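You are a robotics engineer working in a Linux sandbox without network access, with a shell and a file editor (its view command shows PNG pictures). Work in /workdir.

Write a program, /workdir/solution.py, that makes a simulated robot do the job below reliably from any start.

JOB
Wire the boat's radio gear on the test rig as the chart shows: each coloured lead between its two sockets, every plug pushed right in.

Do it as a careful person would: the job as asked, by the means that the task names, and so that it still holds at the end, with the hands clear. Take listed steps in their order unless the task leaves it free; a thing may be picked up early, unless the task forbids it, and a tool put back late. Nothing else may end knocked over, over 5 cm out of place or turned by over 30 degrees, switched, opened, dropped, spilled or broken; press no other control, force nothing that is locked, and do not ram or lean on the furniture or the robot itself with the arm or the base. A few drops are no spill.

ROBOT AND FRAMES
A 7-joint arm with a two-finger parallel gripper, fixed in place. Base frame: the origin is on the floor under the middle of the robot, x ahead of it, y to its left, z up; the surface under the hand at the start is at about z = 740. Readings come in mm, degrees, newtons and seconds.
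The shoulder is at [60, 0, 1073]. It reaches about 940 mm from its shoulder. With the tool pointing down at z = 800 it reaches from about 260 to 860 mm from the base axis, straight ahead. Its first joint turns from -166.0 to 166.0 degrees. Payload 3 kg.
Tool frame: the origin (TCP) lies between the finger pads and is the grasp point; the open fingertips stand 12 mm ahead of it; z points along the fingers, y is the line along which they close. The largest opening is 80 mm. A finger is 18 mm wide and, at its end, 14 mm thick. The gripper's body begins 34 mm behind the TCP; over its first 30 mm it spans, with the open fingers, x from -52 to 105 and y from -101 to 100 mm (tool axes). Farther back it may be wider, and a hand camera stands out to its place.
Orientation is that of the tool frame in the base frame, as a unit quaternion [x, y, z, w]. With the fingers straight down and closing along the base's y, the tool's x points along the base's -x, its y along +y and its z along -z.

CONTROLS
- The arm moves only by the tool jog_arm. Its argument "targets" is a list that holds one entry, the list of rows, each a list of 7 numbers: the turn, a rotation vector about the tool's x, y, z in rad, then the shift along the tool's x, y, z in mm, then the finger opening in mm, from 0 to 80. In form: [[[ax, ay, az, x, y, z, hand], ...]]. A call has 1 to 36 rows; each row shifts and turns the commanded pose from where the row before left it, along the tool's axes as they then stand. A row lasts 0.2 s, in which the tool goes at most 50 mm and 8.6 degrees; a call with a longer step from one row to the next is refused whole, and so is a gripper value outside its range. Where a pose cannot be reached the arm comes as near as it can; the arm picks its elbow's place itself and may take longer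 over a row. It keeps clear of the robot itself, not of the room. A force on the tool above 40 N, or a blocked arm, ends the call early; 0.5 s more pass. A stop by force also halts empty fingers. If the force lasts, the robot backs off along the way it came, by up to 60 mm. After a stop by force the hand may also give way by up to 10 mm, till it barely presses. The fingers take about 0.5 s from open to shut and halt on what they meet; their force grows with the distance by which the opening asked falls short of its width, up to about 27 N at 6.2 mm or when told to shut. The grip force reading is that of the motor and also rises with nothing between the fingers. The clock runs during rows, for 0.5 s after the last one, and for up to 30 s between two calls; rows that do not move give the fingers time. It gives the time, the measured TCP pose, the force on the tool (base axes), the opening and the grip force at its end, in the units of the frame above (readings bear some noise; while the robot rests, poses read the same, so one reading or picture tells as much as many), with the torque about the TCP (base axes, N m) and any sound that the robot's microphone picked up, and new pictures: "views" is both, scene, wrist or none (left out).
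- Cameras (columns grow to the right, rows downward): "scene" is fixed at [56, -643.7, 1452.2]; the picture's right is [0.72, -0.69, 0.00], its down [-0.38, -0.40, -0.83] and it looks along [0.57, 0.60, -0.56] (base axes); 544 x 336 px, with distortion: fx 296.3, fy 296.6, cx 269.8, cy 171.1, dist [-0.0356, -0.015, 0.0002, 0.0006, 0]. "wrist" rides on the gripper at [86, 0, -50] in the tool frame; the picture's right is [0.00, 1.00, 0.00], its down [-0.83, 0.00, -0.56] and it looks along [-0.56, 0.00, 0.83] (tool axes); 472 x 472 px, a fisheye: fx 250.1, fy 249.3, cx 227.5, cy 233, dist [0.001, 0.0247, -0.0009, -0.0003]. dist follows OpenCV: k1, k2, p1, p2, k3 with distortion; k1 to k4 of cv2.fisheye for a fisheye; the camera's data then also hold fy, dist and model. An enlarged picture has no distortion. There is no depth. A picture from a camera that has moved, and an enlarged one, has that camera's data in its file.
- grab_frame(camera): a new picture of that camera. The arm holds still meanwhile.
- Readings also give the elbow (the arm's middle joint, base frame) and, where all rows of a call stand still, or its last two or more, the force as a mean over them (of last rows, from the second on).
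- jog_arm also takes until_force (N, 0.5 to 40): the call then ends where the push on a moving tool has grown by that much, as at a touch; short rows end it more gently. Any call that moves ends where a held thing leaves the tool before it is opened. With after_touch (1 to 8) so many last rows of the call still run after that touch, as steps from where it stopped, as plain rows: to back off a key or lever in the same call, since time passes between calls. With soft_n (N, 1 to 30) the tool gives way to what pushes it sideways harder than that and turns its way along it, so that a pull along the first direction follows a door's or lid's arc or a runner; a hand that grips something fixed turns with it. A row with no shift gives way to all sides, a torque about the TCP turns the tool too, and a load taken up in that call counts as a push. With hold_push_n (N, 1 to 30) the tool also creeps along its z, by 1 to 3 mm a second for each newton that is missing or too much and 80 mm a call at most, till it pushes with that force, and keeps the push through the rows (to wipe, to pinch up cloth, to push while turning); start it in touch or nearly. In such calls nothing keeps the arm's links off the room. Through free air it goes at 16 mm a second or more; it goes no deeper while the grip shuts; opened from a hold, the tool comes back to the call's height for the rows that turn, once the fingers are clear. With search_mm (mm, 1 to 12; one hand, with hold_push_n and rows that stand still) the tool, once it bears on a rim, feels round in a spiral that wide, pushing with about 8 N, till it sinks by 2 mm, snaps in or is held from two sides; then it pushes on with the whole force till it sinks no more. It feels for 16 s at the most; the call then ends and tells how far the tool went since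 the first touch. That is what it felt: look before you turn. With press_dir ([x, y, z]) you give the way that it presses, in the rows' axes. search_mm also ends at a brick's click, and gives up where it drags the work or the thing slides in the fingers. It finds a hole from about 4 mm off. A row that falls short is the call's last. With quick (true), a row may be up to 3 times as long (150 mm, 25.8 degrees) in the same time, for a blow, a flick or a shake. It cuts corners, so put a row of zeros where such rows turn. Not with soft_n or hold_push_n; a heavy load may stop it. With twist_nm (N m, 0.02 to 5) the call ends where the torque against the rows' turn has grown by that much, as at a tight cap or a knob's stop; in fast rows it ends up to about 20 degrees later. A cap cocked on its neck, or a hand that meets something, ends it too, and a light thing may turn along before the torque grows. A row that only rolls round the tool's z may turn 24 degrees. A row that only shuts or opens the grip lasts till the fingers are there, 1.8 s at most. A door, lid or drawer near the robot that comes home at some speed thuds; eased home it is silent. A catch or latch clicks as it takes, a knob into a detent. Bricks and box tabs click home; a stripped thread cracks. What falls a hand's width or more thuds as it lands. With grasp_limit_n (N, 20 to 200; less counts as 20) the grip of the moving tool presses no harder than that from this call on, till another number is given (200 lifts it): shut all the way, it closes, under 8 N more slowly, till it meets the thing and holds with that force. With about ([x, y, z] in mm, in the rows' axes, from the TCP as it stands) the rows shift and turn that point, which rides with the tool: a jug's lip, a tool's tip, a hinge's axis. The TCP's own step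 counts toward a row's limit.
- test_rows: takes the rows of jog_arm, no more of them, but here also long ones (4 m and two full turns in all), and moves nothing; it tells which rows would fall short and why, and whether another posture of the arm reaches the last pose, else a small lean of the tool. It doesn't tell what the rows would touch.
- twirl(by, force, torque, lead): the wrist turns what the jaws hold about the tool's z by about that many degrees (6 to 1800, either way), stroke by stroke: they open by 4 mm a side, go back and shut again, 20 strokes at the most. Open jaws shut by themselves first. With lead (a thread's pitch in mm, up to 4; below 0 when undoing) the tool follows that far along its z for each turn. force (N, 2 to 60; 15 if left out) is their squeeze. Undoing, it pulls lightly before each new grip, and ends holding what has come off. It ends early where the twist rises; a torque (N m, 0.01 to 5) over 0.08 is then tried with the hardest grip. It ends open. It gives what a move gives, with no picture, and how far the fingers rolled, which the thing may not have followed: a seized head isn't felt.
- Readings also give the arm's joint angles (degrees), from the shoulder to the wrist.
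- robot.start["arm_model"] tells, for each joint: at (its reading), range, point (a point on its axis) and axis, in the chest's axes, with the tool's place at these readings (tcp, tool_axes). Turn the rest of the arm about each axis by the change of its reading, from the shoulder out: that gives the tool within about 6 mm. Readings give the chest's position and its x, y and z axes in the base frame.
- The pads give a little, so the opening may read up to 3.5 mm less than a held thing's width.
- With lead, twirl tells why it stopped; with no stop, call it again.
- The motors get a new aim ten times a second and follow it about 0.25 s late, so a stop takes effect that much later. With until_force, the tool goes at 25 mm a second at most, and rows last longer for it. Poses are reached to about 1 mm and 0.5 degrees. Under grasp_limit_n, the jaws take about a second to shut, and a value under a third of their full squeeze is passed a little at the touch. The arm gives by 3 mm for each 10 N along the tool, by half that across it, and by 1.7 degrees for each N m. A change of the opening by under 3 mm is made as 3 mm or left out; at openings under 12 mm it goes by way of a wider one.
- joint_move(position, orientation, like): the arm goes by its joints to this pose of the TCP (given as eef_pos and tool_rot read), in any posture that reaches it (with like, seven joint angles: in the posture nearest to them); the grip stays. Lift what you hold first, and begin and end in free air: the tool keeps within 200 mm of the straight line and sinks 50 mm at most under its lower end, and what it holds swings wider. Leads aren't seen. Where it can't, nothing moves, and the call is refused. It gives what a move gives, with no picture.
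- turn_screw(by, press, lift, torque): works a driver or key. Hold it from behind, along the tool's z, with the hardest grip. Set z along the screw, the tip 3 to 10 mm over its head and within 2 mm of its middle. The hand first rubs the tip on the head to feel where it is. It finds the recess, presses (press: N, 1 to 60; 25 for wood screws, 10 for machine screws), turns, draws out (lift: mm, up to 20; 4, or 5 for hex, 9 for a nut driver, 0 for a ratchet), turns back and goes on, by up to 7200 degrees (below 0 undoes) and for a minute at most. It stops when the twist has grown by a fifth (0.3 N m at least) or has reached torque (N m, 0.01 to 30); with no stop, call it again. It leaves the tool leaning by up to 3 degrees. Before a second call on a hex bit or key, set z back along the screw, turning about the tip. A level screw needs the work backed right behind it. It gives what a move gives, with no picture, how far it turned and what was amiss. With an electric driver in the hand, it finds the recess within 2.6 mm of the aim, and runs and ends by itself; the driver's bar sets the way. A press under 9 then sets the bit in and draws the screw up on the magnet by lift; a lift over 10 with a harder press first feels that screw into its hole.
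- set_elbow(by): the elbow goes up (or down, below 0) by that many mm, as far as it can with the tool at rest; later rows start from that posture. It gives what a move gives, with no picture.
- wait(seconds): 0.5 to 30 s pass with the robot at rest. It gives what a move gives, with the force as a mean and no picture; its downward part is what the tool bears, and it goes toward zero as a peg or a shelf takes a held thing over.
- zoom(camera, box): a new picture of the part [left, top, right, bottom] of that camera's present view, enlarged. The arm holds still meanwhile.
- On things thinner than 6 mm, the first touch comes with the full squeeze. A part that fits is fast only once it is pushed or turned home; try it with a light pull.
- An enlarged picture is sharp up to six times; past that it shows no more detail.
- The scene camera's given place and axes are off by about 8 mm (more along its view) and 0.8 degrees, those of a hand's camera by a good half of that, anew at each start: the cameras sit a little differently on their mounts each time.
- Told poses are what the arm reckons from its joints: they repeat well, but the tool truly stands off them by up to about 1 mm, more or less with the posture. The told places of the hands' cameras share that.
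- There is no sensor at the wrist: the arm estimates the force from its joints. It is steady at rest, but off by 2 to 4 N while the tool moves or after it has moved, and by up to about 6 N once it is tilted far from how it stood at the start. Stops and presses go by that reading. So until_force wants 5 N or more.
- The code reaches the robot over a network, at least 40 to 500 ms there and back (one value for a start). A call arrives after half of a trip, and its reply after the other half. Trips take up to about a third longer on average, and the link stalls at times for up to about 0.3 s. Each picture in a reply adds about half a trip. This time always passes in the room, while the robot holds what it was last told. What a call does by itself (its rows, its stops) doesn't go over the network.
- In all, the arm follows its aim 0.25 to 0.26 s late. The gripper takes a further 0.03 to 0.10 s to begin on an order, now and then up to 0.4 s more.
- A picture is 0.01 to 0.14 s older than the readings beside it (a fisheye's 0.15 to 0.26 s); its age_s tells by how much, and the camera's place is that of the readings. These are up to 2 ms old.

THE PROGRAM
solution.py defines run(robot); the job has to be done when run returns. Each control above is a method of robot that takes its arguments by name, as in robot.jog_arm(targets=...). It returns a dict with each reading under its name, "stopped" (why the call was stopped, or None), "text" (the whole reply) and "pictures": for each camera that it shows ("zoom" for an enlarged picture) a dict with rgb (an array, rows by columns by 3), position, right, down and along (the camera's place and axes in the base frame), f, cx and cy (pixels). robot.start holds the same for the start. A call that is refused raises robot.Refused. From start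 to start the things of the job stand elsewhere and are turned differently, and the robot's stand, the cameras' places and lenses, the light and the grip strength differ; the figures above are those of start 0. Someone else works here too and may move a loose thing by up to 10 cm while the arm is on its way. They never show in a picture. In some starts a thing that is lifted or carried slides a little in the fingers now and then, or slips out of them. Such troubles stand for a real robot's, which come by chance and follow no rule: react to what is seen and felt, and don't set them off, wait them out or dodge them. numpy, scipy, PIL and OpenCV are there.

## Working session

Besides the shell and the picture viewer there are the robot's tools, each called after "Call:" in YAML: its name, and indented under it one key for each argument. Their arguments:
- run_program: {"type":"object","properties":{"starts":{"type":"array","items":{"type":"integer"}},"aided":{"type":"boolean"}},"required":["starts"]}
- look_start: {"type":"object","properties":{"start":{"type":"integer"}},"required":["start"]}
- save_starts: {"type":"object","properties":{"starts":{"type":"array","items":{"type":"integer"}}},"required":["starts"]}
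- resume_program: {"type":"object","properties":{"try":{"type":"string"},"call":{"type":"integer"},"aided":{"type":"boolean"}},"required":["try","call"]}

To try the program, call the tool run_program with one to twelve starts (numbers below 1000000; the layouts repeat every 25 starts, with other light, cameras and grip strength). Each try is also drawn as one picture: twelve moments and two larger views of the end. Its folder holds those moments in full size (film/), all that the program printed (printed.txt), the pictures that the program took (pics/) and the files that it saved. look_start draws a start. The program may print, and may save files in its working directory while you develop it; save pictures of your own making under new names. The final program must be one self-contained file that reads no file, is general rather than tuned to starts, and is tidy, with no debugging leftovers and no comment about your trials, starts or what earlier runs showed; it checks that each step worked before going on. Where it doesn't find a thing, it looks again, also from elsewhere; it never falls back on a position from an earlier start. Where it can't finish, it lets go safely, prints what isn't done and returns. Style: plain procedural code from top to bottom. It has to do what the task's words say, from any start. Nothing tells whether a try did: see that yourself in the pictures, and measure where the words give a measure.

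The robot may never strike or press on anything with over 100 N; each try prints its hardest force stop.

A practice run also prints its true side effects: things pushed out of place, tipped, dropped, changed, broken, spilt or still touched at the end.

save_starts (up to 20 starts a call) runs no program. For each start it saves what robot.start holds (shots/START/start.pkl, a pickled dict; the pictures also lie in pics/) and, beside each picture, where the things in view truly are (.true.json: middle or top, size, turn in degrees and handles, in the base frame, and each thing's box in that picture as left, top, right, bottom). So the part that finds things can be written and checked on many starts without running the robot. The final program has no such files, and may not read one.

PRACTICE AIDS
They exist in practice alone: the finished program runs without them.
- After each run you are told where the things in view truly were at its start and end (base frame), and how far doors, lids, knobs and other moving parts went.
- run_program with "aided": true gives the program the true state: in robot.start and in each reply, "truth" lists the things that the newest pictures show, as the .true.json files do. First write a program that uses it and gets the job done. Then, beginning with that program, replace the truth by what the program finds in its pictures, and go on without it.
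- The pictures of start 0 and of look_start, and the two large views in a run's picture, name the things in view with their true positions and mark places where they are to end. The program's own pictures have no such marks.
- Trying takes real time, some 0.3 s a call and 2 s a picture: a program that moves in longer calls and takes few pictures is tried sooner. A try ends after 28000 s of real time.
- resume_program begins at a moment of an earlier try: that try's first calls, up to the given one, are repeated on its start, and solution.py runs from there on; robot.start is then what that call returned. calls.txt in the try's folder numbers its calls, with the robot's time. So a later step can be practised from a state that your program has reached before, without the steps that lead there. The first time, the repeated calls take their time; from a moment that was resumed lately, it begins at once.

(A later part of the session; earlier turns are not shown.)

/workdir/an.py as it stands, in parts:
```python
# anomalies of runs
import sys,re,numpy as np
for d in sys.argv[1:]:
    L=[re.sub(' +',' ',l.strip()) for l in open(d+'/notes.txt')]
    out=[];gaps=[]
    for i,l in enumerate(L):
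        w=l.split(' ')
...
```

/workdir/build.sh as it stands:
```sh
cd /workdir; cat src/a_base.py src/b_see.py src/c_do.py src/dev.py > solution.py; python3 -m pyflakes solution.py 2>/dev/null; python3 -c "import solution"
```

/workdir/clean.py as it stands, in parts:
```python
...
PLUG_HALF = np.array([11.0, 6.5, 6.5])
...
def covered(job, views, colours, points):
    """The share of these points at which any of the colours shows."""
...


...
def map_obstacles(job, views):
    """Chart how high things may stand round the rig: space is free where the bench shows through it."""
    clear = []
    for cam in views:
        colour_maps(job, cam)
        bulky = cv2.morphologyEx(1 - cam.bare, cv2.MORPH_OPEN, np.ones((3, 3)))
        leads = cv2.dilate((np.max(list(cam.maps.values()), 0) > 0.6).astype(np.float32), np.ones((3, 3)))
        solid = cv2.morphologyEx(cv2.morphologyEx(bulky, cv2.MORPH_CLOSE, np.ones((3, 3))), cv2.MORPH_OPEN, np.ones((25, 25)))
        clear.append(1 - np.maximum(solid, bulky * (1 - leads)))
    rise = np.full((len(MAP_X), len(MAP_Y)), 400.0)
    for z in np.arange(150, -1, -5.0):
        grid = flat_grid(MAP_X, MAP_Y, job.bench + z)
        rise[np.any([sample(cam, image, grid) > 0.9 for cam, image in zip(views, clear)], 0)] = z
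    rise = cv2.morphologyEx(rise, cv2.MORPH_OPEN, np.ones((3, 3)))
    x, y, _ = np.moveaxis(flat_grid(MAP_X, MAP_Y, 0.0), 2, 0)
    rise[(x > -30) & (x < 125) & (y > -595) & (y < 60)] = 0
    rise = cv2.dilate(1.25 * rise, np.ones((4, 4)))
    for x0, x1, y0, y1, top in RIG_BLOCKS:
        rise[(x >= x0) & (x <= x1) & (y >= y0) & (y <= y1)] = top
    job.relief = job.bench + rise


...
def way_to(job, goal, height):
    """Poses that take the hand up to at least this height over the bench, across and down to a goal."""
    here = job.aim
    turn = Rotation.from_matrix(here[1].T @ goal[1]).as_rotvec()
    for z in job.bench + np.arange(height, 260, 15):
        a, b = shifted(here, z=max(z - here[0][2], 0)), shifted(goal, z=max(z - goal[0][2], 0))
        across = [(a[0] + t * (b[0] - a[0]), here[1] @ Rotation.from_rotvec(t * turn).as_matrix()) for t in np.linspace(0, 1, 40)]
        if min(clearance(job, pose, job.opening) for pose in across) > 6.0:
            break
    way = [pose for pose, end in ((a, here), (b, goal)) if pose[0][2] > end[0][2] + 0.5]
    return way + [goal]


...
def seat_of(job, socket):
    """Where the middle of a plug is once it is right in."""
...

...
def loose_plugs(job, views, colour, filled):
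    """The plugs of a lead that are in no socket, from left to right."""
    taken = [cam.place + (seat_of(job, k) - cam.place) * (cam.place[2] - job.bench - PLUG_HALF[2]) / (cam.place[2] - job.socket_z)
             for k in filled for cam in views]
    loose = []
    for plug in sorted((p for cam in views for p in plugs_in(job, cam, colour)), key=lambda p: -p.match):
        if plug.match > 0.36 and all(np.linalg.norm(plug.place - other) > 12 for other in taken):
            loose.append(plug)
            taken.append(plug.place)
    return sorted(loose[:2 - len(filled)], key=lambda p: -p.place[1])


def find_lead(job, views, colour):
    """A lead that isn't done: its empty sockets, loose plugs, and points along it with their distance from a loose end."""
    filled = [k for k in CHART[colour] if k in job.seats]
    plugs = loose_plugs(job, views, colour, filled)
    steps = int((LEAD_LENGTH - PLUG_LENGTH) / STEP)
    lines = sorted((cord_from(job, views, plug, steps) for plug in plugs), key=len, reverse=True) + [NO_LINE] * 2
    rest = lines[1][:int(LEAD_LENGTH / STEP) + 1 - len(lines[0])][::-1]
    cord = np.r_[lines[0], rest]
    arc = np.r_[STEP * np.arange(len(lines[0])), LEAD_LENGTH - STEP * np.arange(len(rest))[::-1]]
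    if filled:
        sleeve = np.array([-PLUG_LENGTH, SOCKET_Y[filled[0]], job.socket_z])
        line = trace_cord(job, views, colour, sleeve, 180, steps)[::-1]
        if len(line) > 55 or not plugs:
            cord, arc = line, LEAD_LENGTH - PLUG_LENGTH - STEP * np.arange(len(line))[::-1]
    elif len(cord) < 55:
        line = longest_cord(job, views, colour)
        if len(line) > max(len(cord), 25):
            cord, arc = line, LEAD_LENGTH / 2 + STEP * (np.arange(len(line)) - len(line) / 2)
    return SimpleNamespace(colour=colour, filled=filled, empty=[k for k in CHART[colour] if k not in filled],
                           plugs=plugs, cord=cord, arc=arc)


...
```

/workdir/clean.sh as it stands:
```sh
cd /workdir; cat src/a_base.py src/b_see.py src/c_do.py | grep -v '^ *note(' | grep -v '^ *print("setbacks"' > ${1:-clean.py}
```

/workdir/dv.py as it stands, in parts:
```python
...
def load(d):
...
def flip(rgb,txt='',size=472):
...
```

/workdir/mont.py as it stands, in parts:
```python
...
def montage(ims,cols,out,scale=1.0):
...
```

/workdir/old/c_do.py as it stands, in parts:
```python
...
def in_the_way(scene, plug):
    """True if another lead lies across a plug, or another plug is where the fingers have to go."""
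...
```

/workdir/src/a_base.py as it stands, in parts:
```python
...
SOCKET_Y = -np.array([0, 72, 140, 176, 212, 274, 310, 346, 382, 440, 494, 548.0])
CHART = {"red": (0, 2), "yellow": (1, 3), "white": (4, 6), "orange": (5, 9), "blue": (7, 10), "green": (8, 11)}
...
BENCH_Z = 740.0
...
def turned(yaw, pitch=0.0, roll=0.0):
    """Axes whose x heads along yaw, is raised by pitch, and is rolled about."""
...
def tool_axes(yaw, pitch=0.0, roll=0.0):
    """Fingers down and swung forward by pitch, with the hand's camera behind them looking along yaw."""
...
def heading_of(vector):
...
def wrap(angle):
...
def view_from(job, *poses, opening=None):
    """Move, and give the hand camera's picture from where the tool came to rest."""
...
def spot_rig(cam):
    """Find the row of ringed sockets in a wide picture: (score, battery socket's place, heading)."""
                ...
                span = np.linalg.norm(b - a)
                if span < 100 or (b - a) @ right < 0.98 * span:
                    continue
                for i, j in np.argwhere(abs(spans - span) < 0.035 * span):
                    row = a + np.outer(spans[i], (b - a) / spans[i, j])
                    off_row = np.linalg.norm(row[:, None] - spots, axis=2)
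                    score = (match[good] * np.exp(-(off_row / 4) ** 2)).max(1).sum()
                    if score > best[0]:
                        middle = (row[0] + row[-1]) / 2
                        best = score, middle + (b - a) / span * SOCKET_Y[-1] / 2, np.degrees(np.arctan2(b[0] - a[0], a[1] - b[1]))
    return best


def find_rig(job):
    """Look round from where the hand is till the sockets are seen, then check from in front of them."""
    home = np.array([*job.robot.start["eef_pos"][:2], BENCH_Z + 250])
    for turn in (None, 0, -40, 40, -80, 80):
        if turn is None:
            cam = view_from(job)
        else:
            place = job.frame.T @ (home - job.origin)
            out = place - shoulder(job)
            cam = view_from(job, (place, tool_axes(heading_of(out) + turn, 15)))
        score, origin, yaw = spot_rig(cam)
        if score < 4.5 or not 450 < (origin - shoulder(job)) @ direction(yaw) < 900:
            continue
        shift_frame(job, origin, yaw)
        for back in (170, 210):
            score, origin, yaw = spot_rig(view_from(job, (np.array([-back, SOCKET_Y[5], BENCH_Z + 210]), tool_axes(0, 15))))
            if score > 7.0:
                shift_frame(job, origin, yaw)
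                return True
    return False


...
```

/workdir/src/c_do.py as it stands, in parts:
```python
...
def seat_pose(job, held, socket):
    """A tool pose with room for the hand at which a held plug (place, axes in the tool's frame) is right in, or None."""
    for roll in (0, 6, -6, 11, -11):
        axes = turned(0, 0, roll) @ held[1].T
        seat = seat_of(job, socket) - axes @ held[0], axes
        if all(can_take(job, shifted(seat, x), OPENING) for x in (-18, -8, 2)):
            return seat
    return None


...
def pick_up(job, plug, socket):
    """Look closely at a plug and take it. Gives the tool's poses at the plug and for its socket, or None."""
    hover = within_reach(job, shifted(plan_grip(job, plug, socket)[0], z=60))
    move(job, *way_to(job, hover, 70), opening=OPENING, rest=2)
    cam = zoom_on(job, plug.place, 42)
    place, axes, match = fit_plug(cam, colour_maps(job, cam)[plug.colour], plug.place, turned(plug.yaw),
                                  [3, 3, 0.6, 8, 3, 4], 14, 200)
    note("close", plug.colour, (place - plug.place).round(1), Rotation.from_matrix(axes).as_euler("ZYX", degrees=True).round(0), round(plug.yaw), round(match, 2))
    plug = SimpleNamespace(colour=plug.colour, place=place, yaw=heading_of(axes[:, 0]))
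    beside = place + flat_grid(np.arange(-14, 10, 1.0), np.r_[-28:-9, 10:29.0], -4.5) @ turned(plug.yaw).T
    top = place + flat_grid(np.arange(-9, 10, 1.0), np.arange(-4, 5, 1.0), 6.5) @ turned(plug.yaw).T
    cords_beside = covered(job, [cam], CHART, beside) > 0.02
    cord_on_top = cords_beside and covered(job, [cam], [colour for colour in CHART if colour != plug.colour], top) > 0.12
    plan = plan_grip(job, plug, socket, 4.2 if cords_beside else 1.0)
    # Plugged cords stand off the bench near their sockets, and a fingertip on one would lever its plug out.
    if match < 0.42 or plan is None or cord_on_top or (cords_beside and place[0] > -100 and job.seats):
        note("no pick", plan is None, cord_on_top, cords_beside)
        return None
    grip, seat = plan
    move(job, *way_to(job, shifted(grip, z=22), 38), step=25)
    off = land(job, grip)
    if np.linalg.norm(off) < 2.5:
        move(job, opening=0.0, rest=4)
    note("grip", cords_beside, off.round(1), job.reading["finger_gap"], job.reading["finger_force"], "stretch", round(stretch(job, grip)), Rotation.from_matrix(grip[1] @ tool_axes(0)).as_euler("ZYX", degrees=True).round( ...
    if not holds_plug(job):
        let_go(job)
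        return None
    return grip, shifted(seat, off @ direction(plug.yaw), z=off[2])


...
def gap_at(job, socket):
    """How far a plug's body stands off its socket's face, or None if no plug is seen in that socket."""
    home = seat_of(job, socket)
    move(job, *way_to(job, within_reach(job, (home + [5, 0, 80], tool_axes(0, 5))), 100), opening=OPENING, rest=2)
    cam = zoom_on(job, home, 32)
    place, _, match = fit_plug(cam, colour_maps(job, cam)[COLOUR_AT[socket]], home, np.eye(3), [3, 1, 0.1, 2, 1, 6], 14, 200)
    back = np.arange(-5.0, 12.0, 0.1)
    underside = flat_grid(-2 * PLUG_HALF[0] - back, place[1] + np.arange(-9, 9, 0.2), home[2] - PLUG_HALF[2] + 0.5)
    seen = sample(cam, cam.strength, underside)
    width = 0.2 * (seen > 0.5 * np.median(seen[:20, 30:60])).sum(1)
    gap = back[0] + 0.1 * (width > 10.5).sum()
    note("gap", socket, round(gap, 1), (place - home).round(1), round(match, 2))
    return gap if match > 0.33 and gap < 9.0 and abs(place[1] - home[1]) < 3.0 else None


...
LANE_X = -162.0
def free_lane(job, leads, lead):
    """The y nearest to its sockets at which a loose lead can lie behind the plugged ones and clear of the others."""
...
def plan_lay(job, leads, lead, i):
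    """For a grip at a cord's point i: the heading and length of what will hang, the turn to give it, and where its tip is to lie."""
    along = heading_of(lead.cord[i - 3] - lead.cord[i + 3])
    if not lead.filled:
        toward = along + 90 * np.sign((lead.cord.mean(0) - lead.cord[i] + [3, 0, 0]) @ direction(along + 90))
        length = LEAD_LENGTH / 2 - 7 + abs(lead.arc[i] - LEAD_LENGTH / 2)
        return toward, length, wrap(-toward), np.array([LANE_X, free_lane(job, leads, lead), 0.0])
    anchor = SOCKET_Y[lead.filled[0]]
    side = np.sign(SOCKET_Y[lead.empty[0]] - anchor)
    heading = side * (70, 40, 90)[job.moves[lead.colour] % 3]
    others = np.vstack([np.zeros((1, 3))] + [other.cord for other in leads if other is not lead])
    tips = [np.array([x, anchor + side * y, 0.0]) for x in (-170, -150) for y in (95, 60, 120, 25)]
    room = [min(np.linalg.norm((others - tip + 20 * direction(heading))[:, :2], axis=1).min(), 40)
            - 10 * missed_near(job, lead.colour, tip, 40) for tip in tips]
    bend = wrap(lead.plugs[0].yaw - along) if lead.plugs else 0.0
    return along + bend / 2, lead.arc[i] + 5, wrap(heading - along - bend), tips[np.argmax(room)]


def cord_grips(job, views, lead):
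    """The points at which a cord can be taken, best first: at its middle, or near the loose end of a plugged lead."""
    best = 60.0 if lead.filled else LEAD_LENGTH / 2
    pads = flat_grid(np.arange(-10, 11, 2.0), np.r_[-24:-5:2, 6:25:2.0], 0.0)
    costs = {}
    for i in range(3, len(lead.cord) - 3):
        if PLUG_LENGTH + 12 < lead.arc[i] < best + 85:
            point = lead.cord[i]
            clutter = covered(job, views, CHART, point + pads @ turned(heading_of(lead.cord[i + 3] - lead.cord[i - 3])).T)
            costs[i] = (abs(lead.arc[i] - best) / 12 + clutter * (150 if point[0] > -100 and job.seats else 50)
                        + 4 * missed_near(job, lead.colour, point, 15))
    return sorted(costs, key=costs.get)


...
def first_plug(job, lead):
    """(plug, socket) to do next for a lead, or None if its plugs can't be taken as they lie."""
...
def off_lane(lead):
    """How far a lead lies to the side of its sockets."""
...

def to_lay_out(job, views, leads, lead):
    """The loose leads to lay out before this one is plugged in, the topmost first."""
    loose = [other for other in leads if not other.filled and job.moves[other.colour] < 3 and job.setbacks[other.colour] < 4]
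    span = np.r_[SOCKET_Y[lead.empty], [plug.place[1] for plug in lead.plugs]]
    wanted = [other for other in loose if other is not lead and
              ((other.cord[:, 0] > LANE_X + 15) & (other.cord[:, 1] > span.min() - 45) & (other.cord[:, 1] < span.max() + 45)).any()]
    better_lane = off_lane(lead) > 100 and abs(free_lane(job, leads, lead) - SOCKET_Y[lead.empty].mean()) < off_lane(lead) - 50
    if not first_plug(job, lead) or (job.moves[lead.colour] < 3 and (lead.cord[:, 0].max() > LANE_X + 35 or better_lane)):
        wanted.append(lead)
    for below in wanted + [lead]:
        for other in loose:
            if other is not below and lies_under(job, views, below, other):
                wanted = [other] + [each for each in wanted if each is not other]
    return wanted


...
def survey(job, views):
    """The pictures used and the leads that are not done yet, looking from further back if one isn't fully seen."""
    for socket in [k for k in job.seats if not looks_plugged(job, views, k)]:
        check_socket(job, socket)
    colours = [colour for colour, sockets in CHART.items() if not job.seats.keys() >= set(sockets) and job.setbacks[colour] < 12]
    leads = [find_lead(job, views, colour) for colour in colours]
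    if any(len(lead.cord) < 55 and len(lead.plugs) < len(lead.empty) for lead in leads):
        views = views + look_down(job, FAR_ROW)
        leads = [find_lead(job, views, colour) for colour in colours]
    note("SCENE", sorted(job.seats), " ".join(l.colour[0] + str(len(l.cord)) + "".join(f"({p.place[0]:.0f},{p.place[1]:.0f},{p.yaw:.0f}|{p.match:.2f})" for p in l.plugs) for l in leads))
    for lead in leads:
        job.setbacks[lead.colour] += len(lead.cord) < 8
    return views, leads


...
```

```bash
cd /workdir && python3 - <<'EOF'
def sub(f,a,b):
    s=open(f).read(); assert s.count(a)==1,(f,a,s.count(a)); open(f,'w').write(s.replace(a,b))
A,B,C='src/a_base.py','src/b_see.py','src/c_do.py'
sub(A,'''                        middle = (row[0] + row[-1]) / 2
                        best = score, middle + (b - a) / span * SOCKET_Y[-1] / 2, np.degrees(np.arctan2(b[0] - a[0], a[1] - b[1]))
''','''                        battery = (row[0] + row[-1]) / 2 + (b - a) / span * SOCKET_Y[-1] / 2
                        best = score, battery, wrap(heading_of(b - a) + 90)
''')
sub(A,'''            score, origin, yaw = spot_rig(view_from(job, (np.array([-back, SOCKET_Y[5], BENCH_Z + 210]), tool_axes(0, 15))))
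''','''            cam = view_from(job, (np.array([-back, SOCKET_Y[5], BENCH_Z + 210]), tool_axes(0, 15)))
            score, origin, yaw = spot_rig(cam)
''')
sub(B,'''        solid = cv2.morphologyEx(cv2.morphologyEx(bulky, cv2.MORPH_CLOSE, np.ones((3, 3))), cv2.MORPH_OPEN, np.ones((25, 25)))
''','''        solid = cv2.morphologyEx(bulky, cv2.MORPH_CLOSE, np.ones((3, 3)))
        solid = cv2.morphologyEx(solid, cv2.MORPH_OPEN, np.ones((25, 25)))
''')
sub(B,'''        across = [(a[0] + t * (b[0] - a[0]), here[1] @ Rotation.from_rotvec(t * turn).as_matrix()) for t in np.linspace(0, 1, 40)]
''','''        across = [(a[0] + t * (b[0] - a[0]), here[1] @ Rotation.from_rotvec(t * turn).as_matrix())
                  for t in np.linspace(0, 1, 40)]
''')
sub(B,'''    taken = [cam.place + (seat_of(job, k) - cam.place) * (cam.place[2] - job.bench - PLUG_HALF[2]) / (cam.place[2] - job.socket_z)
             for k in filled for cam in views]
''','''    lying_z = job.bench + PLUG_HALF[2]
    taken = [cam.place + (seat_of(job, k) - cam.place) * (cam.place[2] - lying_z) / (cam.place[2] - job.socket_z)
             for k in filled for cam in views]
''')
sub(B,'''"""A lead that isn't done: its empty sockets, loose plugs, and points along it with their distance from a loose end."""''',
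'''"""A lead that isn't done: its empty sockets, loose plugs, and points with their distance from a loose end."""''')
sub(C,'''"""A tool pose with room for the hand at which a held plug (place, axes in the tool's frame) is right in, or None."""''',
'''"""A tool pose with room for the hand at which a held plug (its pose in the tool's frame) is in, or None."""''')
sub(C,'''    cord_on_top = cords_beside and covered(job, [cam], [colour for colour in CHART if colour != plug.colour], top) > 0.12
''','''    cord_on_top = cords_beside and covered(job, [cam], CHART.keys() - {plug.colour}, top) > 0.12
''')
sub(C,'''home, np.eye(3), [3, 1, 0.1, 2, 1, 6], 14, 200)
''','''home, np.eye(3),
                               [3, 1, 0.1, 2, 1, 6], 14, 200)
''')
sub(C,'''"""For a grip at a cord's point i: the heading and length of what will hang, the turn to give it, and where its tip is to lie."""''',
'''"""For a grip at a cord's point i: (heading of what will hang, its length, the turn to give it, its tip's goal)."""''')
sub(C,'''            point = lead.cord[i]
            clutter = covered(job, views, CHART, point + pads @ turned(heading_of(lead.cord[i + 3] - lead.cord[i - 3])).T)
''','''            point, along = lead.cord[i], heading_of(lead.cord[i + 3] - lead.cord[i - 3])
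            clutter = covered(job, views, CHART, point + pads @ turned(along).T)
''')
s=open(C).read()
a=s.index('def to_lay_out'); b=s.index('    for below in wanted + [lead]:')
s=s[:a]+'''def in_the_way(other, lead):
    """True if a cord lies where a lead's plugs are to be carried, or where its loop is to lie."""
    span = np.r_[SOCKET_Y[lead.empty], [plug.place[1] for plug in lead.plugs]]
    x, y, _ = other.cord.T
    return ((x > LANE_X + 15) & (y > span.min() - 45) & (y < span.max() + 45)).any()


def to_lay_out(job, views, leads, lead):
    """The loose leads to lay out before this one is plugged in, the topmost first."""
    loose = [other for other in leads
             if not other.filled and job.moves[other.colour] < 3 and job.setbacks[other.colour] < 4]
    wanted = [other for other in loose if other is not lead and in_the_way(other, lead)]
    lane_off = abs(free_lane(job, leads, lead) - SOCKET_Y[lead.empty].mean())
    ill_placed = lead.cord[:, 0].max() > LANE_X + 35 or off_lane(lead) > max(100, lane_off + 50)
    if not first_plug(job, lead) or (ill_placed and job.moves[lead.colour] < 3):
        wanted.append(lead)
'''+s[b:]
open(C,'w').write(s)
sub(C,'''    colours = [colour for colour, sockets in CHART.items() if not job.seats.keys() >= set(sockets) and job.setbacks[colour] < 12]
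''','''    colours = [colour for colour, sockets in CHART.items()
               if set(sockets) - job.seats.keys() and job.setbacks[colour] < 12]
''')
EOF
sh clean.sh; awk 'length>120{print FNR": "$0}' clean.py; sh build.sh; python3 -c "
import numpy as np, solution as S
for v in ([0,-1,0],[1,-1,0],[1,-.1,0],[-1,-1,0]):
    b=np.array(v,float);a=np.zeros(3); print(np.degrees(np.arctan2(b[0]-a[0],a[1]-b[1])), S.wrap(S.heading_of(b-a)+90))
"
```

```text
0.0 0.0
45.0 45.0
84.28940686250037 84.28940686250036
-45.0 -45.0
```

Call:
run_program:
  starts: [26,28,32,33,37,38,40]

```text
start 26: the program ran to its end; ended at 1540 s after 545 calls; force stops 0; side effects: none; picture: runs/013_start26/film.png
truly, at the start (base frame, mm): red lead middle [515.0, 214.0, 743.0]; red plug middle [599.0, 240.0, 746.0], turned -90.0 degrees; red plug middle [599.0, 188.0, 746.0], turned -90.0 degrees; yellow lead middle [548.0, 302.0, 743.0]; yellow plug middle [629.0, 334.0, 746.0], turned -86.0 degrees; yellow plug middle [633.0, 282.0, 746.0], turned -86.0 degrees; white lead middle [534.0, 1.0, 743.0]; white plug middle [620.0, 17.0, 746.0], turned -96.0 degrees; white plug middle [614.0, -34.0, 746.0], turned -96.0 degrees; orange lead middle [597.0, 115.0, 743.0]; orange plug middle [676.0, 153.0, 746.0], turned -82.0 degrees; orange plug middle [683.0, 101.0, 746.0], turned -82.0 degrees; blue lead middle [603.0, -310.0, 744.0]; blue plug middle [690.0, -304.0, 747.0], turned -102.0 degrees; blue plug middle [678.0, -354.0, 746.0], turned -103.0 degrees; green lead middle [635.0, -249.0, 743.0]
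truly, at the end (base frame, mm): red lead middle [655.0, 147.0, 752.0]; red plug middle [732.0, 218.0, 763.0], turned -90.0 degrees; red plug middle [732.0, 78.0, 763.0], turned -90.0 degrees; yellow lead middle [651.0, 94.0, 755.0]; yellow plug middle [732.0, 42.0, 763.0], turned -90.0 degrees; white lead middle [651.0, -44.0, 752.0]; white plug middle [732.0, 6.0, 763.0], turned -90.0 degrees; white plug middle [732.0, -92.0, 763.0], turned -90.0 degrees; orange lead middle [658.0, -142.0, 755.0]; orange plug middle [731.0, -57.0, 763.0], turned -88.0 degrees; orange plug middle [732.0, -222.0, 763.0], turned -90.0 degrees; blue lead middle [658.0, -210.0, 753.0]; blue plug middle [732.0, -128.0, 763.0], turned -89.0 degrees; blue plug middle [731.0, -276.0, 763.0], turned -91.0 degrees; green lead middle [663.0, -237.0, 757.0]; green plug middle [732.0, -164.0, 763.0], turned -91.0 degrees
setbacks 11 moves 10

start 28: the program ran to its end; ended at 2035 s after 707 calls; force stops 3, the hardest at 40 N; side effects: none; picture: runs/013_start28/film.png
truly, at the start (base frame, mm): red lead middle [231.0, 581.0, 743.0]; red plug middle [278.0, 654.0, 746.0], turned -50.0 degrees; red plug middle [312.0, 614.0, 746.0], turned -50.0 degrees; yellow lead middle [172.0, 701.0, 743.0]; yellow plug middle [195.0, 785.0, 746.0], turned -32.0 degrees; yellow plug middle [238.0, 757.0, 746.0], turned -32.0 degrees; white lead middle [412.0, 417.0, 743.0]; white plug middle [446.0, 497.0, 746.0], turned -40.0 degrees; white plug middle [486.0, 464.0, 746.0], turned -40.0 degrees; orange lead middle [340.0, 574.0, 743.0]; orange plug middle [390.0, 645.0, 746.0], turned -53.0 degrees; orange plug middle [422.0, 604.0, 746.0], turned -53.0 degrees; blue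 lead middle [599.0, 244.0, 743.0]; blue plug middle [641.0, 320.0, 746.0], turned -46.0 degrees; blue plug middle [677.0, 282.0, 746.0], turned -46.0 degrees; green lead middle [576.0, 366.0, 743.0]
truly, at the end (base frame, mm): red lead middle [323.0, 674.0, 752.0]; red plug middle [328.0, 778.0, 763.0], turned -45.0 degrees; red plug middle [426.0, 679.0, 764.0], turned -45.0 degrees; yellow lead middle [357.0, 633.0, 752.0]; yellow plug middle [379.0, 727.0, 763.0], turned -45.0 degrees; yellow plug middle [450.0, 652.0, 764.0], turned -49.0 degrees; white lead middle [466.0, 624.0, 773.0]; white plug middle [478.0, 628.0, 763.0], turned -45.0 degrees; white plug middle [437.0, 605.0, 747.0], turned -114.0 degrees; orange lead middle [528.0, 474.0, 754.0]; orange plug middle [522.0, 584.0, 763.0], turned -45.0 degrees; orange plug middle [639.0, 467.0, 763.0], turned -45.0 degrees; blue lead middle [572.0, 427.0, 754.0]; blue plug middle [572.0, 533.0, 763.0], turned -45.0 degrees; blue plug middle [677.0, 428.0, 763.0], turned -45.0 degrees; green lead middle [642.0, 295.0, 755.0]
Not done: the yellow lead is not right in the controller drive socket.
Not done: the white lead is not right in the receiver ch 2 socket.
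Not done: the green lead is not right in the receiver ch 4 socket.
setbacks 24 moves 18

start 32: the program ran to its end; ended at 876 s after 348 calls; force stops 0; side effects: none; picture: runs/013_start32/film.png
truly, at the start (base frame, mm): red lead middle [576.0, 276.0, 743.0]; red plug middle [643.0, 331.0, 746.0], turned -67.0 degrees; red plug middle [663.0, 283.0, 746.0], turned -67.0 degrees; yellow lead middle [598.0, 434.0, 743.0]; yellow plug middle [683.0, 456.0, 746.0], turned -93.0 degrees; yellow plug middle [680.0, 404.0, 746.0], turned -93.0 degrees; white lead middle [615.0, 102.0, 743.0]; white plug middle [703.0, 103.0, 746.0], turned -107.0 degrees; white plug middle [687.0, 53.0, 746.0], turned -108.0 degrees; orange lead middle [607.0, 181.0, 743.0]; orange plug middle [684.0, 221.0, 746.0], turned -78.0 degrees; orange plug middle [694.0, 170.0, 746.0], turned -80.0 degrees; blue lead middle [535.0, -268.0, 743.0]; blue plug middle [591.0, -202.0, 746.0], turned -58.0 degrees; blue plug middle [619.0, -246.0, 746.0], turned -58.0 degrees; green lead middle [558.0, -136.0, 743.0]
truly, at the end (base frame, mm): red lead middle [655.0, 247.0, 752.0]; red plug middle [732.0, 318.0, 763.0], turned -90.0 degrees; red plug middle [732.0, 178.0, 763.0], turned -90.0 degrees; yellow lead middle [651.0, 194.0, 752.0]; yellow plug middle [732.0, 142.0, 763.0], turned -90.0 degrees; white lead middle [651.0, 56.0, 752.0]; white plug middle [732.0, 106.0, 763.0], turned -90.0 degrees; white plug middle [732.0, 8.0, 763.0], turned -90.0 degrees; orange lead middle [658.0, -38.0, 756.0]; orange plug middle [732.0, 44.0, 763.0], turned -90.0 degrees; orange plug middle [732.0, -122.0, 763.0], turned -90.0 degrees; blue lead middle [656.0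, -102.0, 754.0]; blue plug middle [732.0, -28.0, 763.0], turned -90.0 degrees; blue plug middle [732.0, -176.0, 763.0], turned -90.0 degrees; green lead middle [659.0, -148.0, 753.0]; green plug middle [732.0, -64.0, 763.0], turned -90.0 degrees
setbacks 0 moves 8

start 33: the program ran to its end; ended at 835 s after 320 calls; force stops 0; side effects: none; picture: runs/013_start33/film.png
truly, at the start (base frame, mm): red lead middle [573.0, 310.0, 743.0]; red plug middle [660.0, 324.0, 746.0], turned -98.0 degrees; red plug middle [653.0, 272.0, 746.0], turned -98.0 degrees; yellow lead middle [653.0, 368.0, 743.0]; yellow plug middle [708.0, 431.0, 746.0], turned -52.0 degrees; yellow plug middle [740.0, 390.0, 746.0], turned -52.0 degrees; white lead middle [621.0, 66.0, 743.0]; white plug middle [701.0, 101.0, 746.0], turned -84.0 degrees; white plug middle [707.0, 49.0, 746.0], turned -84.0 degrees; orange lead middle [631.0, 200.0, 743.0]; orange plug middle [716.0, 222.0, 746.0], turned -93.0 degrees; orange plug middle [714.0, 170.0, 746.0], turned -93.0 degrees; blue lead middle [530.0, -260.0, 743.0]; blue plug middle [607.0, -219.0, 746.0], turned -79.0 degrees; blue plug middle [617.0, -270.0, 746.0], turned -79.0 degrees; green lead middle [581.0, -77.0, 743.0]
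truly, at the end (base frame, mm): red lead middle [654.0, 248.0, 754.0]; red plug middle [732.0, 318.0, 763.0], turned -90.0 degrees; red plug middle [732.0, 178.0, 763.0], turned -90.0 degrees; yellow lead middle [652.0, 201.0, 753.0]; yellow plug middle [731.0, 142.0, 764.0], turned -90.0 degrees; white lead middle [650.0, 55.0, 755.0]; white plug middle [732.0, 106.0, 763.0], turned -90.0 degrees; white plug middle [731.0, 8.0, 764.0], turned -90.0 degrees; orange lead middle [658.0, -39.0, 758.0]; orange plug middle [731.0, 44.0, 764.0], turned -90.0 degrees; orange plug middle [732.0, -122.0, 763.0], turned -90.0 degrees; blue lead middle [656.0, -102.0, 753.0]; blue plug middle [732.0, -28.0, 763.0], turned -90.0 degrees; blue plug middle [732.0, -176.0, 763.0], turned -90.0 degrees; green lead middle [659.0, -148.0, 751.0]; green plug middle [732.0, -64.0, 763.0], turned -90.0 degrees
setbacks 0 moves 6

start 37: the program ran to its end; ended at 893 s after 334 calls; force stops 0; side effects: none; picture: runs/013_start37/film.png
truly, at the start (base frame, mm): red lead middle [579.0, 285.0, 743.0]; red plug middle [665.0, 274.0, 746.0], turned -114.0 degrees; red plug middle [644.0, 227.0, 746.0], turned -114.0 degrees; yellow lead middle [590.0, 378.0, 743.0]; yellow plug middle [678.0, 377.0, 746.0], turned -108.0 degrees; yellow plug middle [661.0, 327.0, 746.0], turned -108.0 degrees; white lead middle [608.0, 23.0, 743.0]; white plug middle [692.0, 46.0, 746.0], turned -92.0 degrees; white plug middle [691.0, -6.0, 746.0], turned -92.0 degrees; orange lead middle [633.0, 186.0, 743.0]; orange plug middle [719.0, 169.0, 746.0], turned -119.0 degrees; orange plug middle [694.0, 124.0, 746.0], turned -119.0 degrees; blue lead middle [634.0,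 -286.0, 743.0]; blue plug middle [717.0, -260.0, 746.0], turned -90.0 degrees; blue plug middle [717.0, -312.0, 746.0], turned -90.0 degrees; green lead middle [578.0, -176.0, 743.0]
truly, at the end (base frame, mm): red lead middle [655.0, 197.0, 752.0]; red plug middle [732.0, 268.0, 763.0], turned -90.0 degrees; red plug middle [732.0, 128.0, 763.0], turned -90.0 degrees; yellow lead middle [651.0, 143.0, 752.0]; yellow plug middle [732.0, 196.0, 763.0], turned -90.0 degrees; yellow plug middle [732.0, 92.0, 763.0], turned -90.0 degrees; white lead middle [651.0, 6.0, 752.0]; white plug middle [732.0, 56.0, 763.0], turned -90.0 degrees; white plug middle [732.0, -42.0, 763.0], turned -90.0 degrees; orange lead middle [658.0, -88.0, 757.0]; orange plug middle [732.0, -6.0, 763.0], turned -90.0 degrees; orange plug middle [732.0, -172.0, 763.0], turned -90.0 degrees; blue lead middle [657.0, -151.0, 753.0]; blue plug middle [731.0, -78.0, 764.0], turned -91.0 degrees; blue plug middle [732.0, -226.0, 763.0], turned -90.0 degrees; green lead middle [659.0, -199.0, 752.0]
setbacks 0 moves 7

start 38: the program ran to its end; ended at 1515 s after 597 calls; force stops 0; side effects: none; picture: runs/013_start38/film.png
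truly, at the start (base frame, mm): red lead middle [532.0, 229.0, 743.0]; red plug middle [619.0, 219.0, 746.0], turned -113.0 degrees; red plug middle [598.0, 171.0, 746.0], turned -113.0 degrees; yellow lead middle [512.0, 385.0, 743.0]; yellow plug middle [599.0, 373.0, 746.0], turned -116.0 degrees; yellow plug middle [576.0, 326.0, 746.0], turned -116.0 degrees; white lead middle [532.0, -31.0, 743.0]; white plug middle [620.0, -26.0, 746.0], turned -104.0 degrees; white plug middle [607.0, -77.0, 746.0], turned -104.0 degrees; orange lead middle [627.0, 97.0, 743.0]; orange plug middle [689.0, 160.0, 746.0], turned -62.0 degrees; orange plug middle [713.0, 113.0, 746.0], turned -62.0 degrees; blue lead middle [558.0, -246.0, 743.0]; blue plug middle [645.0, -247.0, 746.0], turned -108.0 degrees; blue plug middle [630.0, -296.0, 746.0], turned -108.0 degrees; green lead middle [492.0, -159.0, 743.0]
truly, at the end (base frame, mm): red lead middle [655.0, 197.0, 752.0]; red plug middle [732.0, 268.0, 763.0], turned -90.0 degrees; red plug middle [732.0, 128.0, 763.0], turned -90.0 degrees; yellow lead middle [651.0, 143.0, 755.0]; yellow plug middle [732.0, 196.0, 763.0], turned -90.0 degrees; yellow plug middle [731.0, 92.0, 764.0], turned -90.0 degrees; white lead middle [695.0, -42.0, 780.0]; white plug middle [726.0, 59.0, 761.0], turned -100.0 degrees; white plug middle [646.0, -120.0, 750.0], turned -137.0 degrees; orange lead middle [658.0, -88.0, 755.0]; orange plug middle [732.0, -6.0, 763.0], turned -90.0 degrees; orange plug middle [732.0, -172.0, 763.0], turned -90.0 degrees; blue lead middle [657.0, -152.0, 751.0]; blue plug middle [732.0, -78.0, 763.0], turned -90.0 degrees; blue plug middle [732.0, -226.0, 763.0], turned -90.0 degrees; green lead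 middle [659.0, -198.0, 751.0]
Not done: the white lead is not right in the controller signal socket.
Not done: the white lead is not right in the receiver ch 2 socket.
setbacks 13 moves 12

start 40: the program ran to its end; ended at 1207 s after 470 calls; force stops 0; side effects: none; picture: runs/013_start40/film.png
truly, at the start (base frame, mm): red lead middle [563.0, 405.0, 743.0]; red plug middle [644.0, 437.0, 746.0], turned -85.0 degrees; red plug middle [648.0, 386.0, 746.0], turned -85.0 degrees; yellow lead middle [663.0, 495.0, 743.0]; yellow plug middle [747.0, 473.0, 746.0], turned -122.0 degrees; yellow plug middle [720.0, 429.0, 746.0], turned -122.0 degrees; white lead middle [573.0, 187.0, 743.0]; white plug middle [642.0, 242.0, 747.0], turned -68.0 degrees; white plug middle [661.0, 193.0, 746.0], turned -68.0 degrees; orange lead middle [632.0, 248.0, 743.0]; orange plug middle [711.0, 288.0, 746.0], turned -80.0 degrees; orange plug middle [719.0, 236.0, 746.0], turned -80.0 degrees; blue lead middle [551.0, -194.0, 743.0]; blue plug middle [602.0, -124.0, 746.0], turned -53.0 degrees; blue plug middle [633.0, -165.0, 746.0], turned -53.0 degrees; green lead middle [622.0, 4.0, 743.0]
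truly, at the end (base frame, mm): red lead middle [655.0, 347.0, 752.0]; red plug middle [732.0, 418.0, 763.0], turned -90.0 degrees; red plug middle [732.0, 278.0, 763.0], turned -90.0 degrees; yellow lead middle [667.0, 279.0, 756.0]; yellow plug middle [732.0, 345.0, 763.0], turned -88.0 degrees; yellow plug middle [732.0, 242.0, 763.0], turned 90.0 degrees; white lead middle [651.0, 156.0, 752.0]; white plug middle [732.0, 206.0, 763.0], turned -90.0 degrees; white plug middle [732.0, 108.0, 763.0], turned -90.0 degrees; orange lead middle [658.0, 62.0, 756.0]; orange plug middle [732.0, 144.0, 763.0], turned -90.0 degrees; orange plug middle [732.0, -22.0, 763.0], turned -90.0 degrees; blue lead middle [656.0, -2.0, 753.0]; blue plug middle [732.0, 72.0, 763.0], turned -90.0 degrees; blue plug middle [732.0, -76.0, 763.0], turned -90.0 degrees; green lead middle [659.0, -48.0, 752.0]
setbacks 7 moves 9
```

```bash
cd /workdir && python3 an.py runs/013_start38 runs/013_start26 runs/013_start40 | cut -c1-110
```

```text
== runs/013_start38 rig [742.1 268.5 0. ] 0.04 763.6 mount [ | final gaps [0.5, 0.6, 0.0, 0.3, 0.3, 0.3, 0.4, 
  [75|39] push [ 2.2 0.1 -1.8] 12.2 [3.8, 0.2, 1.5] it sank and bears again, or is held
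  [76|39] push [ 1.6 0.3 -1.9] 12.2 None stretch 610
  [78|39] failed True 12.2
  [81|39] SETBACK red
  [138|61] push [ 3.6 0.5 -1.2] 12.4 [2.8, -0.1, 0.9] it sank and bears again, or is he
  [139|61] push [ 2.7 0.7 -1.1] 12.4 None stretch 558
  [141|61] failed True 12.2
  [144|61] SETBACK white
  [156|66] push [ 3.8 -0.1 -1.9] 12.2 [4.5, 0.3, 2.0] it sank and bears again, or is he
  [157|66] push [ 3.1 0.1 -1.6] 12.4 None stretch 558
  [159|66] failed True 12.4
  [162|66] SETBACK white
  [189|76] push [ 3.2 0.3 -1.2] 12.2 [3.9, -0.4, 2.0] it sank and bears again, or is he
  [190|76] push [ 2.3 0.5 -0.9] 12.2 None stretch 558
  [192|76] failed True 12.2
  [195|76] SETBACK white
  [222|86] push [ 3.8 0.1 -4.2] 12.2 [3.0, -0.2, 4.9] it sank and bears again, or is he
  [223|86] push [ 2.6 0. -4.1] 12.2 None stretch 558
  [225|86] failed True 12.2
  [228|86] SETBACK white
  [238|91] pinch [-0.7 -0. -0.1] 0.0
  [240|91] SETBACK white
  [255|96] SETBACK white
  [357|135] push [ -5.4 1. -11.1] 12.6 [11.0, -1.6, 11.9] it sank and bears again, or i
  [358|135] push [ -6.1 0.8 -10.9] 12.6 None stretch 558
  [360|135] failed True 12.6
  [363|135] SETBACK white
  [435|162] push [ 4.9 0.2 -0.6] 12.2 [3.5, 0.0, 1.6] stretch 563
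  [464|174] pinch [-0.2 -0.2 0.3] 0.0
  [466|174] SETBACK white
  [481|179] SETBACK white
  [491|184] grip False [ 0.1 -0.3 -0.4] 16.7 29.0 stretch 418 [-56. -10. 0.]
  [493|184] SETBACK white
  [508|189] SETBACK white
  [524|195] gap 6 1.3 [-0.5 0.1 0. ] 0.51
  [528|195] push [-0.4 0.1 2.2] 12.4 None stretch 565
  [536|200] plugged 7 [-7. 0.3] 0.72
  [536|200] plugged 5 [-4.2 -0.2] 0.41
  [536|200] plugged 6 [9.2 0.4] 0.2
  [540|202] gap 6 -3.3 [2.7 0.8 0. ] 0.19
  [540|202] no route white
  [540|202] SETBACK white
  [544|206] plugged 7 [-6. 0.1] 0.7
  [544|206] plugged 5 [-3.5 -0.6] 0.41
  [556|212] gap 4 6.1 [-6.4 4. 0.1] 0.68
  [572|222] plugged 7 [-6. 0.8] 0.71
  [572|222] plugged 5 [-3. -0.3] 0.38
== runs/013_start26 rig [741.6 217.4 0. ] -0.03 763.0 mount  | final gaps [0.7, 1.2, 0.9, 0.5, 0.8, 0.9, 0.6, 
  [105|50] push [ 4.3 -0.7 -2. ] 12.3 [2.1, 0.5, 0.5] it sank and bears again, or is he
  [106|50] push [ 4. -0.5 -2.1] 12.3 None stretch 646
  [108|50] failed True 12.3
  [111|50] SETBACK green
  [123|55] push [ 5.2 -0.9 -4.1] 12.3 [2.0, 1.5, 3.8] it sank and bears again, or is he
  [124|55] push [ 4.3 -0.9 -3.8] 12.3 None stretch 646
  [126|55] failed True 12.3
  [129|55] SETBACK green
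  [138|60] grip True [-0.4 -0.1 6.3] 21.9 0.0 stretch 420 [ 24. -10. 0.]
  [140|60] SETBACK blue
  [182|76] push [ 5.1 -0.6 -4. ] 12.6 [2.0, 0.5, 4.2] it sank and bears again, or is he
  [183|76] push [ 4.2 -0.4 -3.9] 12.6 None stretch 647
  [185|76] failed True 12.6
  [188|76] SETBACK green
  [215|86] push [ 2.5 -0.4 -5.3] 12.6 [1.9, 0.7, 6.6] stretch 621
  [216|86] push [ 1.8 -0.1 -5.7] 12.6 None stretch 621
  [218|86] failed True 12.3
  [221|86] SETBACK green
  [231|91] pinch [ 0.5 -0. 0.8] 0.0
  [233|91] SETBACK green
  [243|96] pinch [-0.6 0. -0.2] 0.0
  [245|96] SETBACK green
  [302|118] push [ 3.7 -0.1 -4.7] 12.3 [2.4, -0.5, 5.6] it sank and bears again, or is 
  [303|118] push [ 2.3 -0.1 -4.2] 12.6 None stretch 647
  [305|118] failed True 12.3
  [308|118] SETBACK green
  [393|151] grip True [ 0.1 -0.8 8.9] 21.9 0.1 stretch 481 [-109. -10. 0.]
  [395|151] SETBACK orange
  [407|156] lay False 0.9 [-215. -299. 757.] -35
  [409|156] SETBACK orange
  [484|184] SETBACK green
  [512|198] gap 3 1.2 [-1. 0.3 0. ] 0.77
  [516|198] push [ 0.7 0.1 -0.6] 12.0 None stretch 567
  [530|204] gap 8 1.2 [-1. 1. 0.] 0.76
  [534|204] push [ 0.2 0.2 -0.4] 12.0 None stretch 582
== runs/013_start40 rig [742.5 419.3 0. ] 0.0 762.8 mount [- | final gaps [0.9, 1.4, 0.7, 0.6, -0.5, 0.6, -0.4
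  [255|107] push [ 3.9 0.5 -1.8] 12.4 [3.6, 0.1, 1.2] it sank and bears again, or is he
  [256|107] push [ 3.8 0.4 -2. ] 12.4 None stretch 601
  [258|107] failed True 12.4
  [261|107] SETBACK yellow
  [273|112] push [ 5.6 0.7 -0.4] 12.4 [3.1, -0.5, -0.3] it sank and bears again, or is 
  [274|112] push [ 4.5 0.6 -0.6] 12.4 None stretch 601
  [276|112] failed True 12.4
  [279|112] SETBACK yellow
  [306|122] push [ 5.7 0.7 -3. ] 12.4 [1.7, -0.5, 3.2] it sank and bears again, or is h
  [307|122] push [ 5.4 0.4 -3.1] 12.4 None stretch 601
  [309|122] failed True 12.4
  [312|122] SETBACK yellow
  [322|127] pinch [0.4 0.1 2.2] 0.0
  [324|127] SETBACK yellow
  [333|132] pinch [-0.4 0.5 12.4] 17.7
  [335|132] SETBACK yellow
  [344|137] pinch [ 0.1 0.7 12.2] 17.7
  [346|137] SETBACK yellow
  [355|142] pinch [ 0.3 -0.1 12.1] 17.7
  [357|142] SETBACK yellow
  [443|177] gap 2 1.4 [-1.1 0.2 -0. ] 0.6
  [447|177] push [ 1.4 -0.1 -0.1] 12.1 None stretch 622
```

```bash
cd /workdir && python3 -c "
from dv import *
ims=[]
for d,idx in (('38',(39,61,66,76,86,135)),('26',(50,55,76,86,118,184)),('40',(107,112,122,127,132,137))):
    P,C=load('runs/013_start'+d)
    ims+=[flip(P[i-1].rgb,d+':'+str(i),300) for i in idx]
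montage(ims,6,'v/a.png',1)
"
```

```text
(no output)
```

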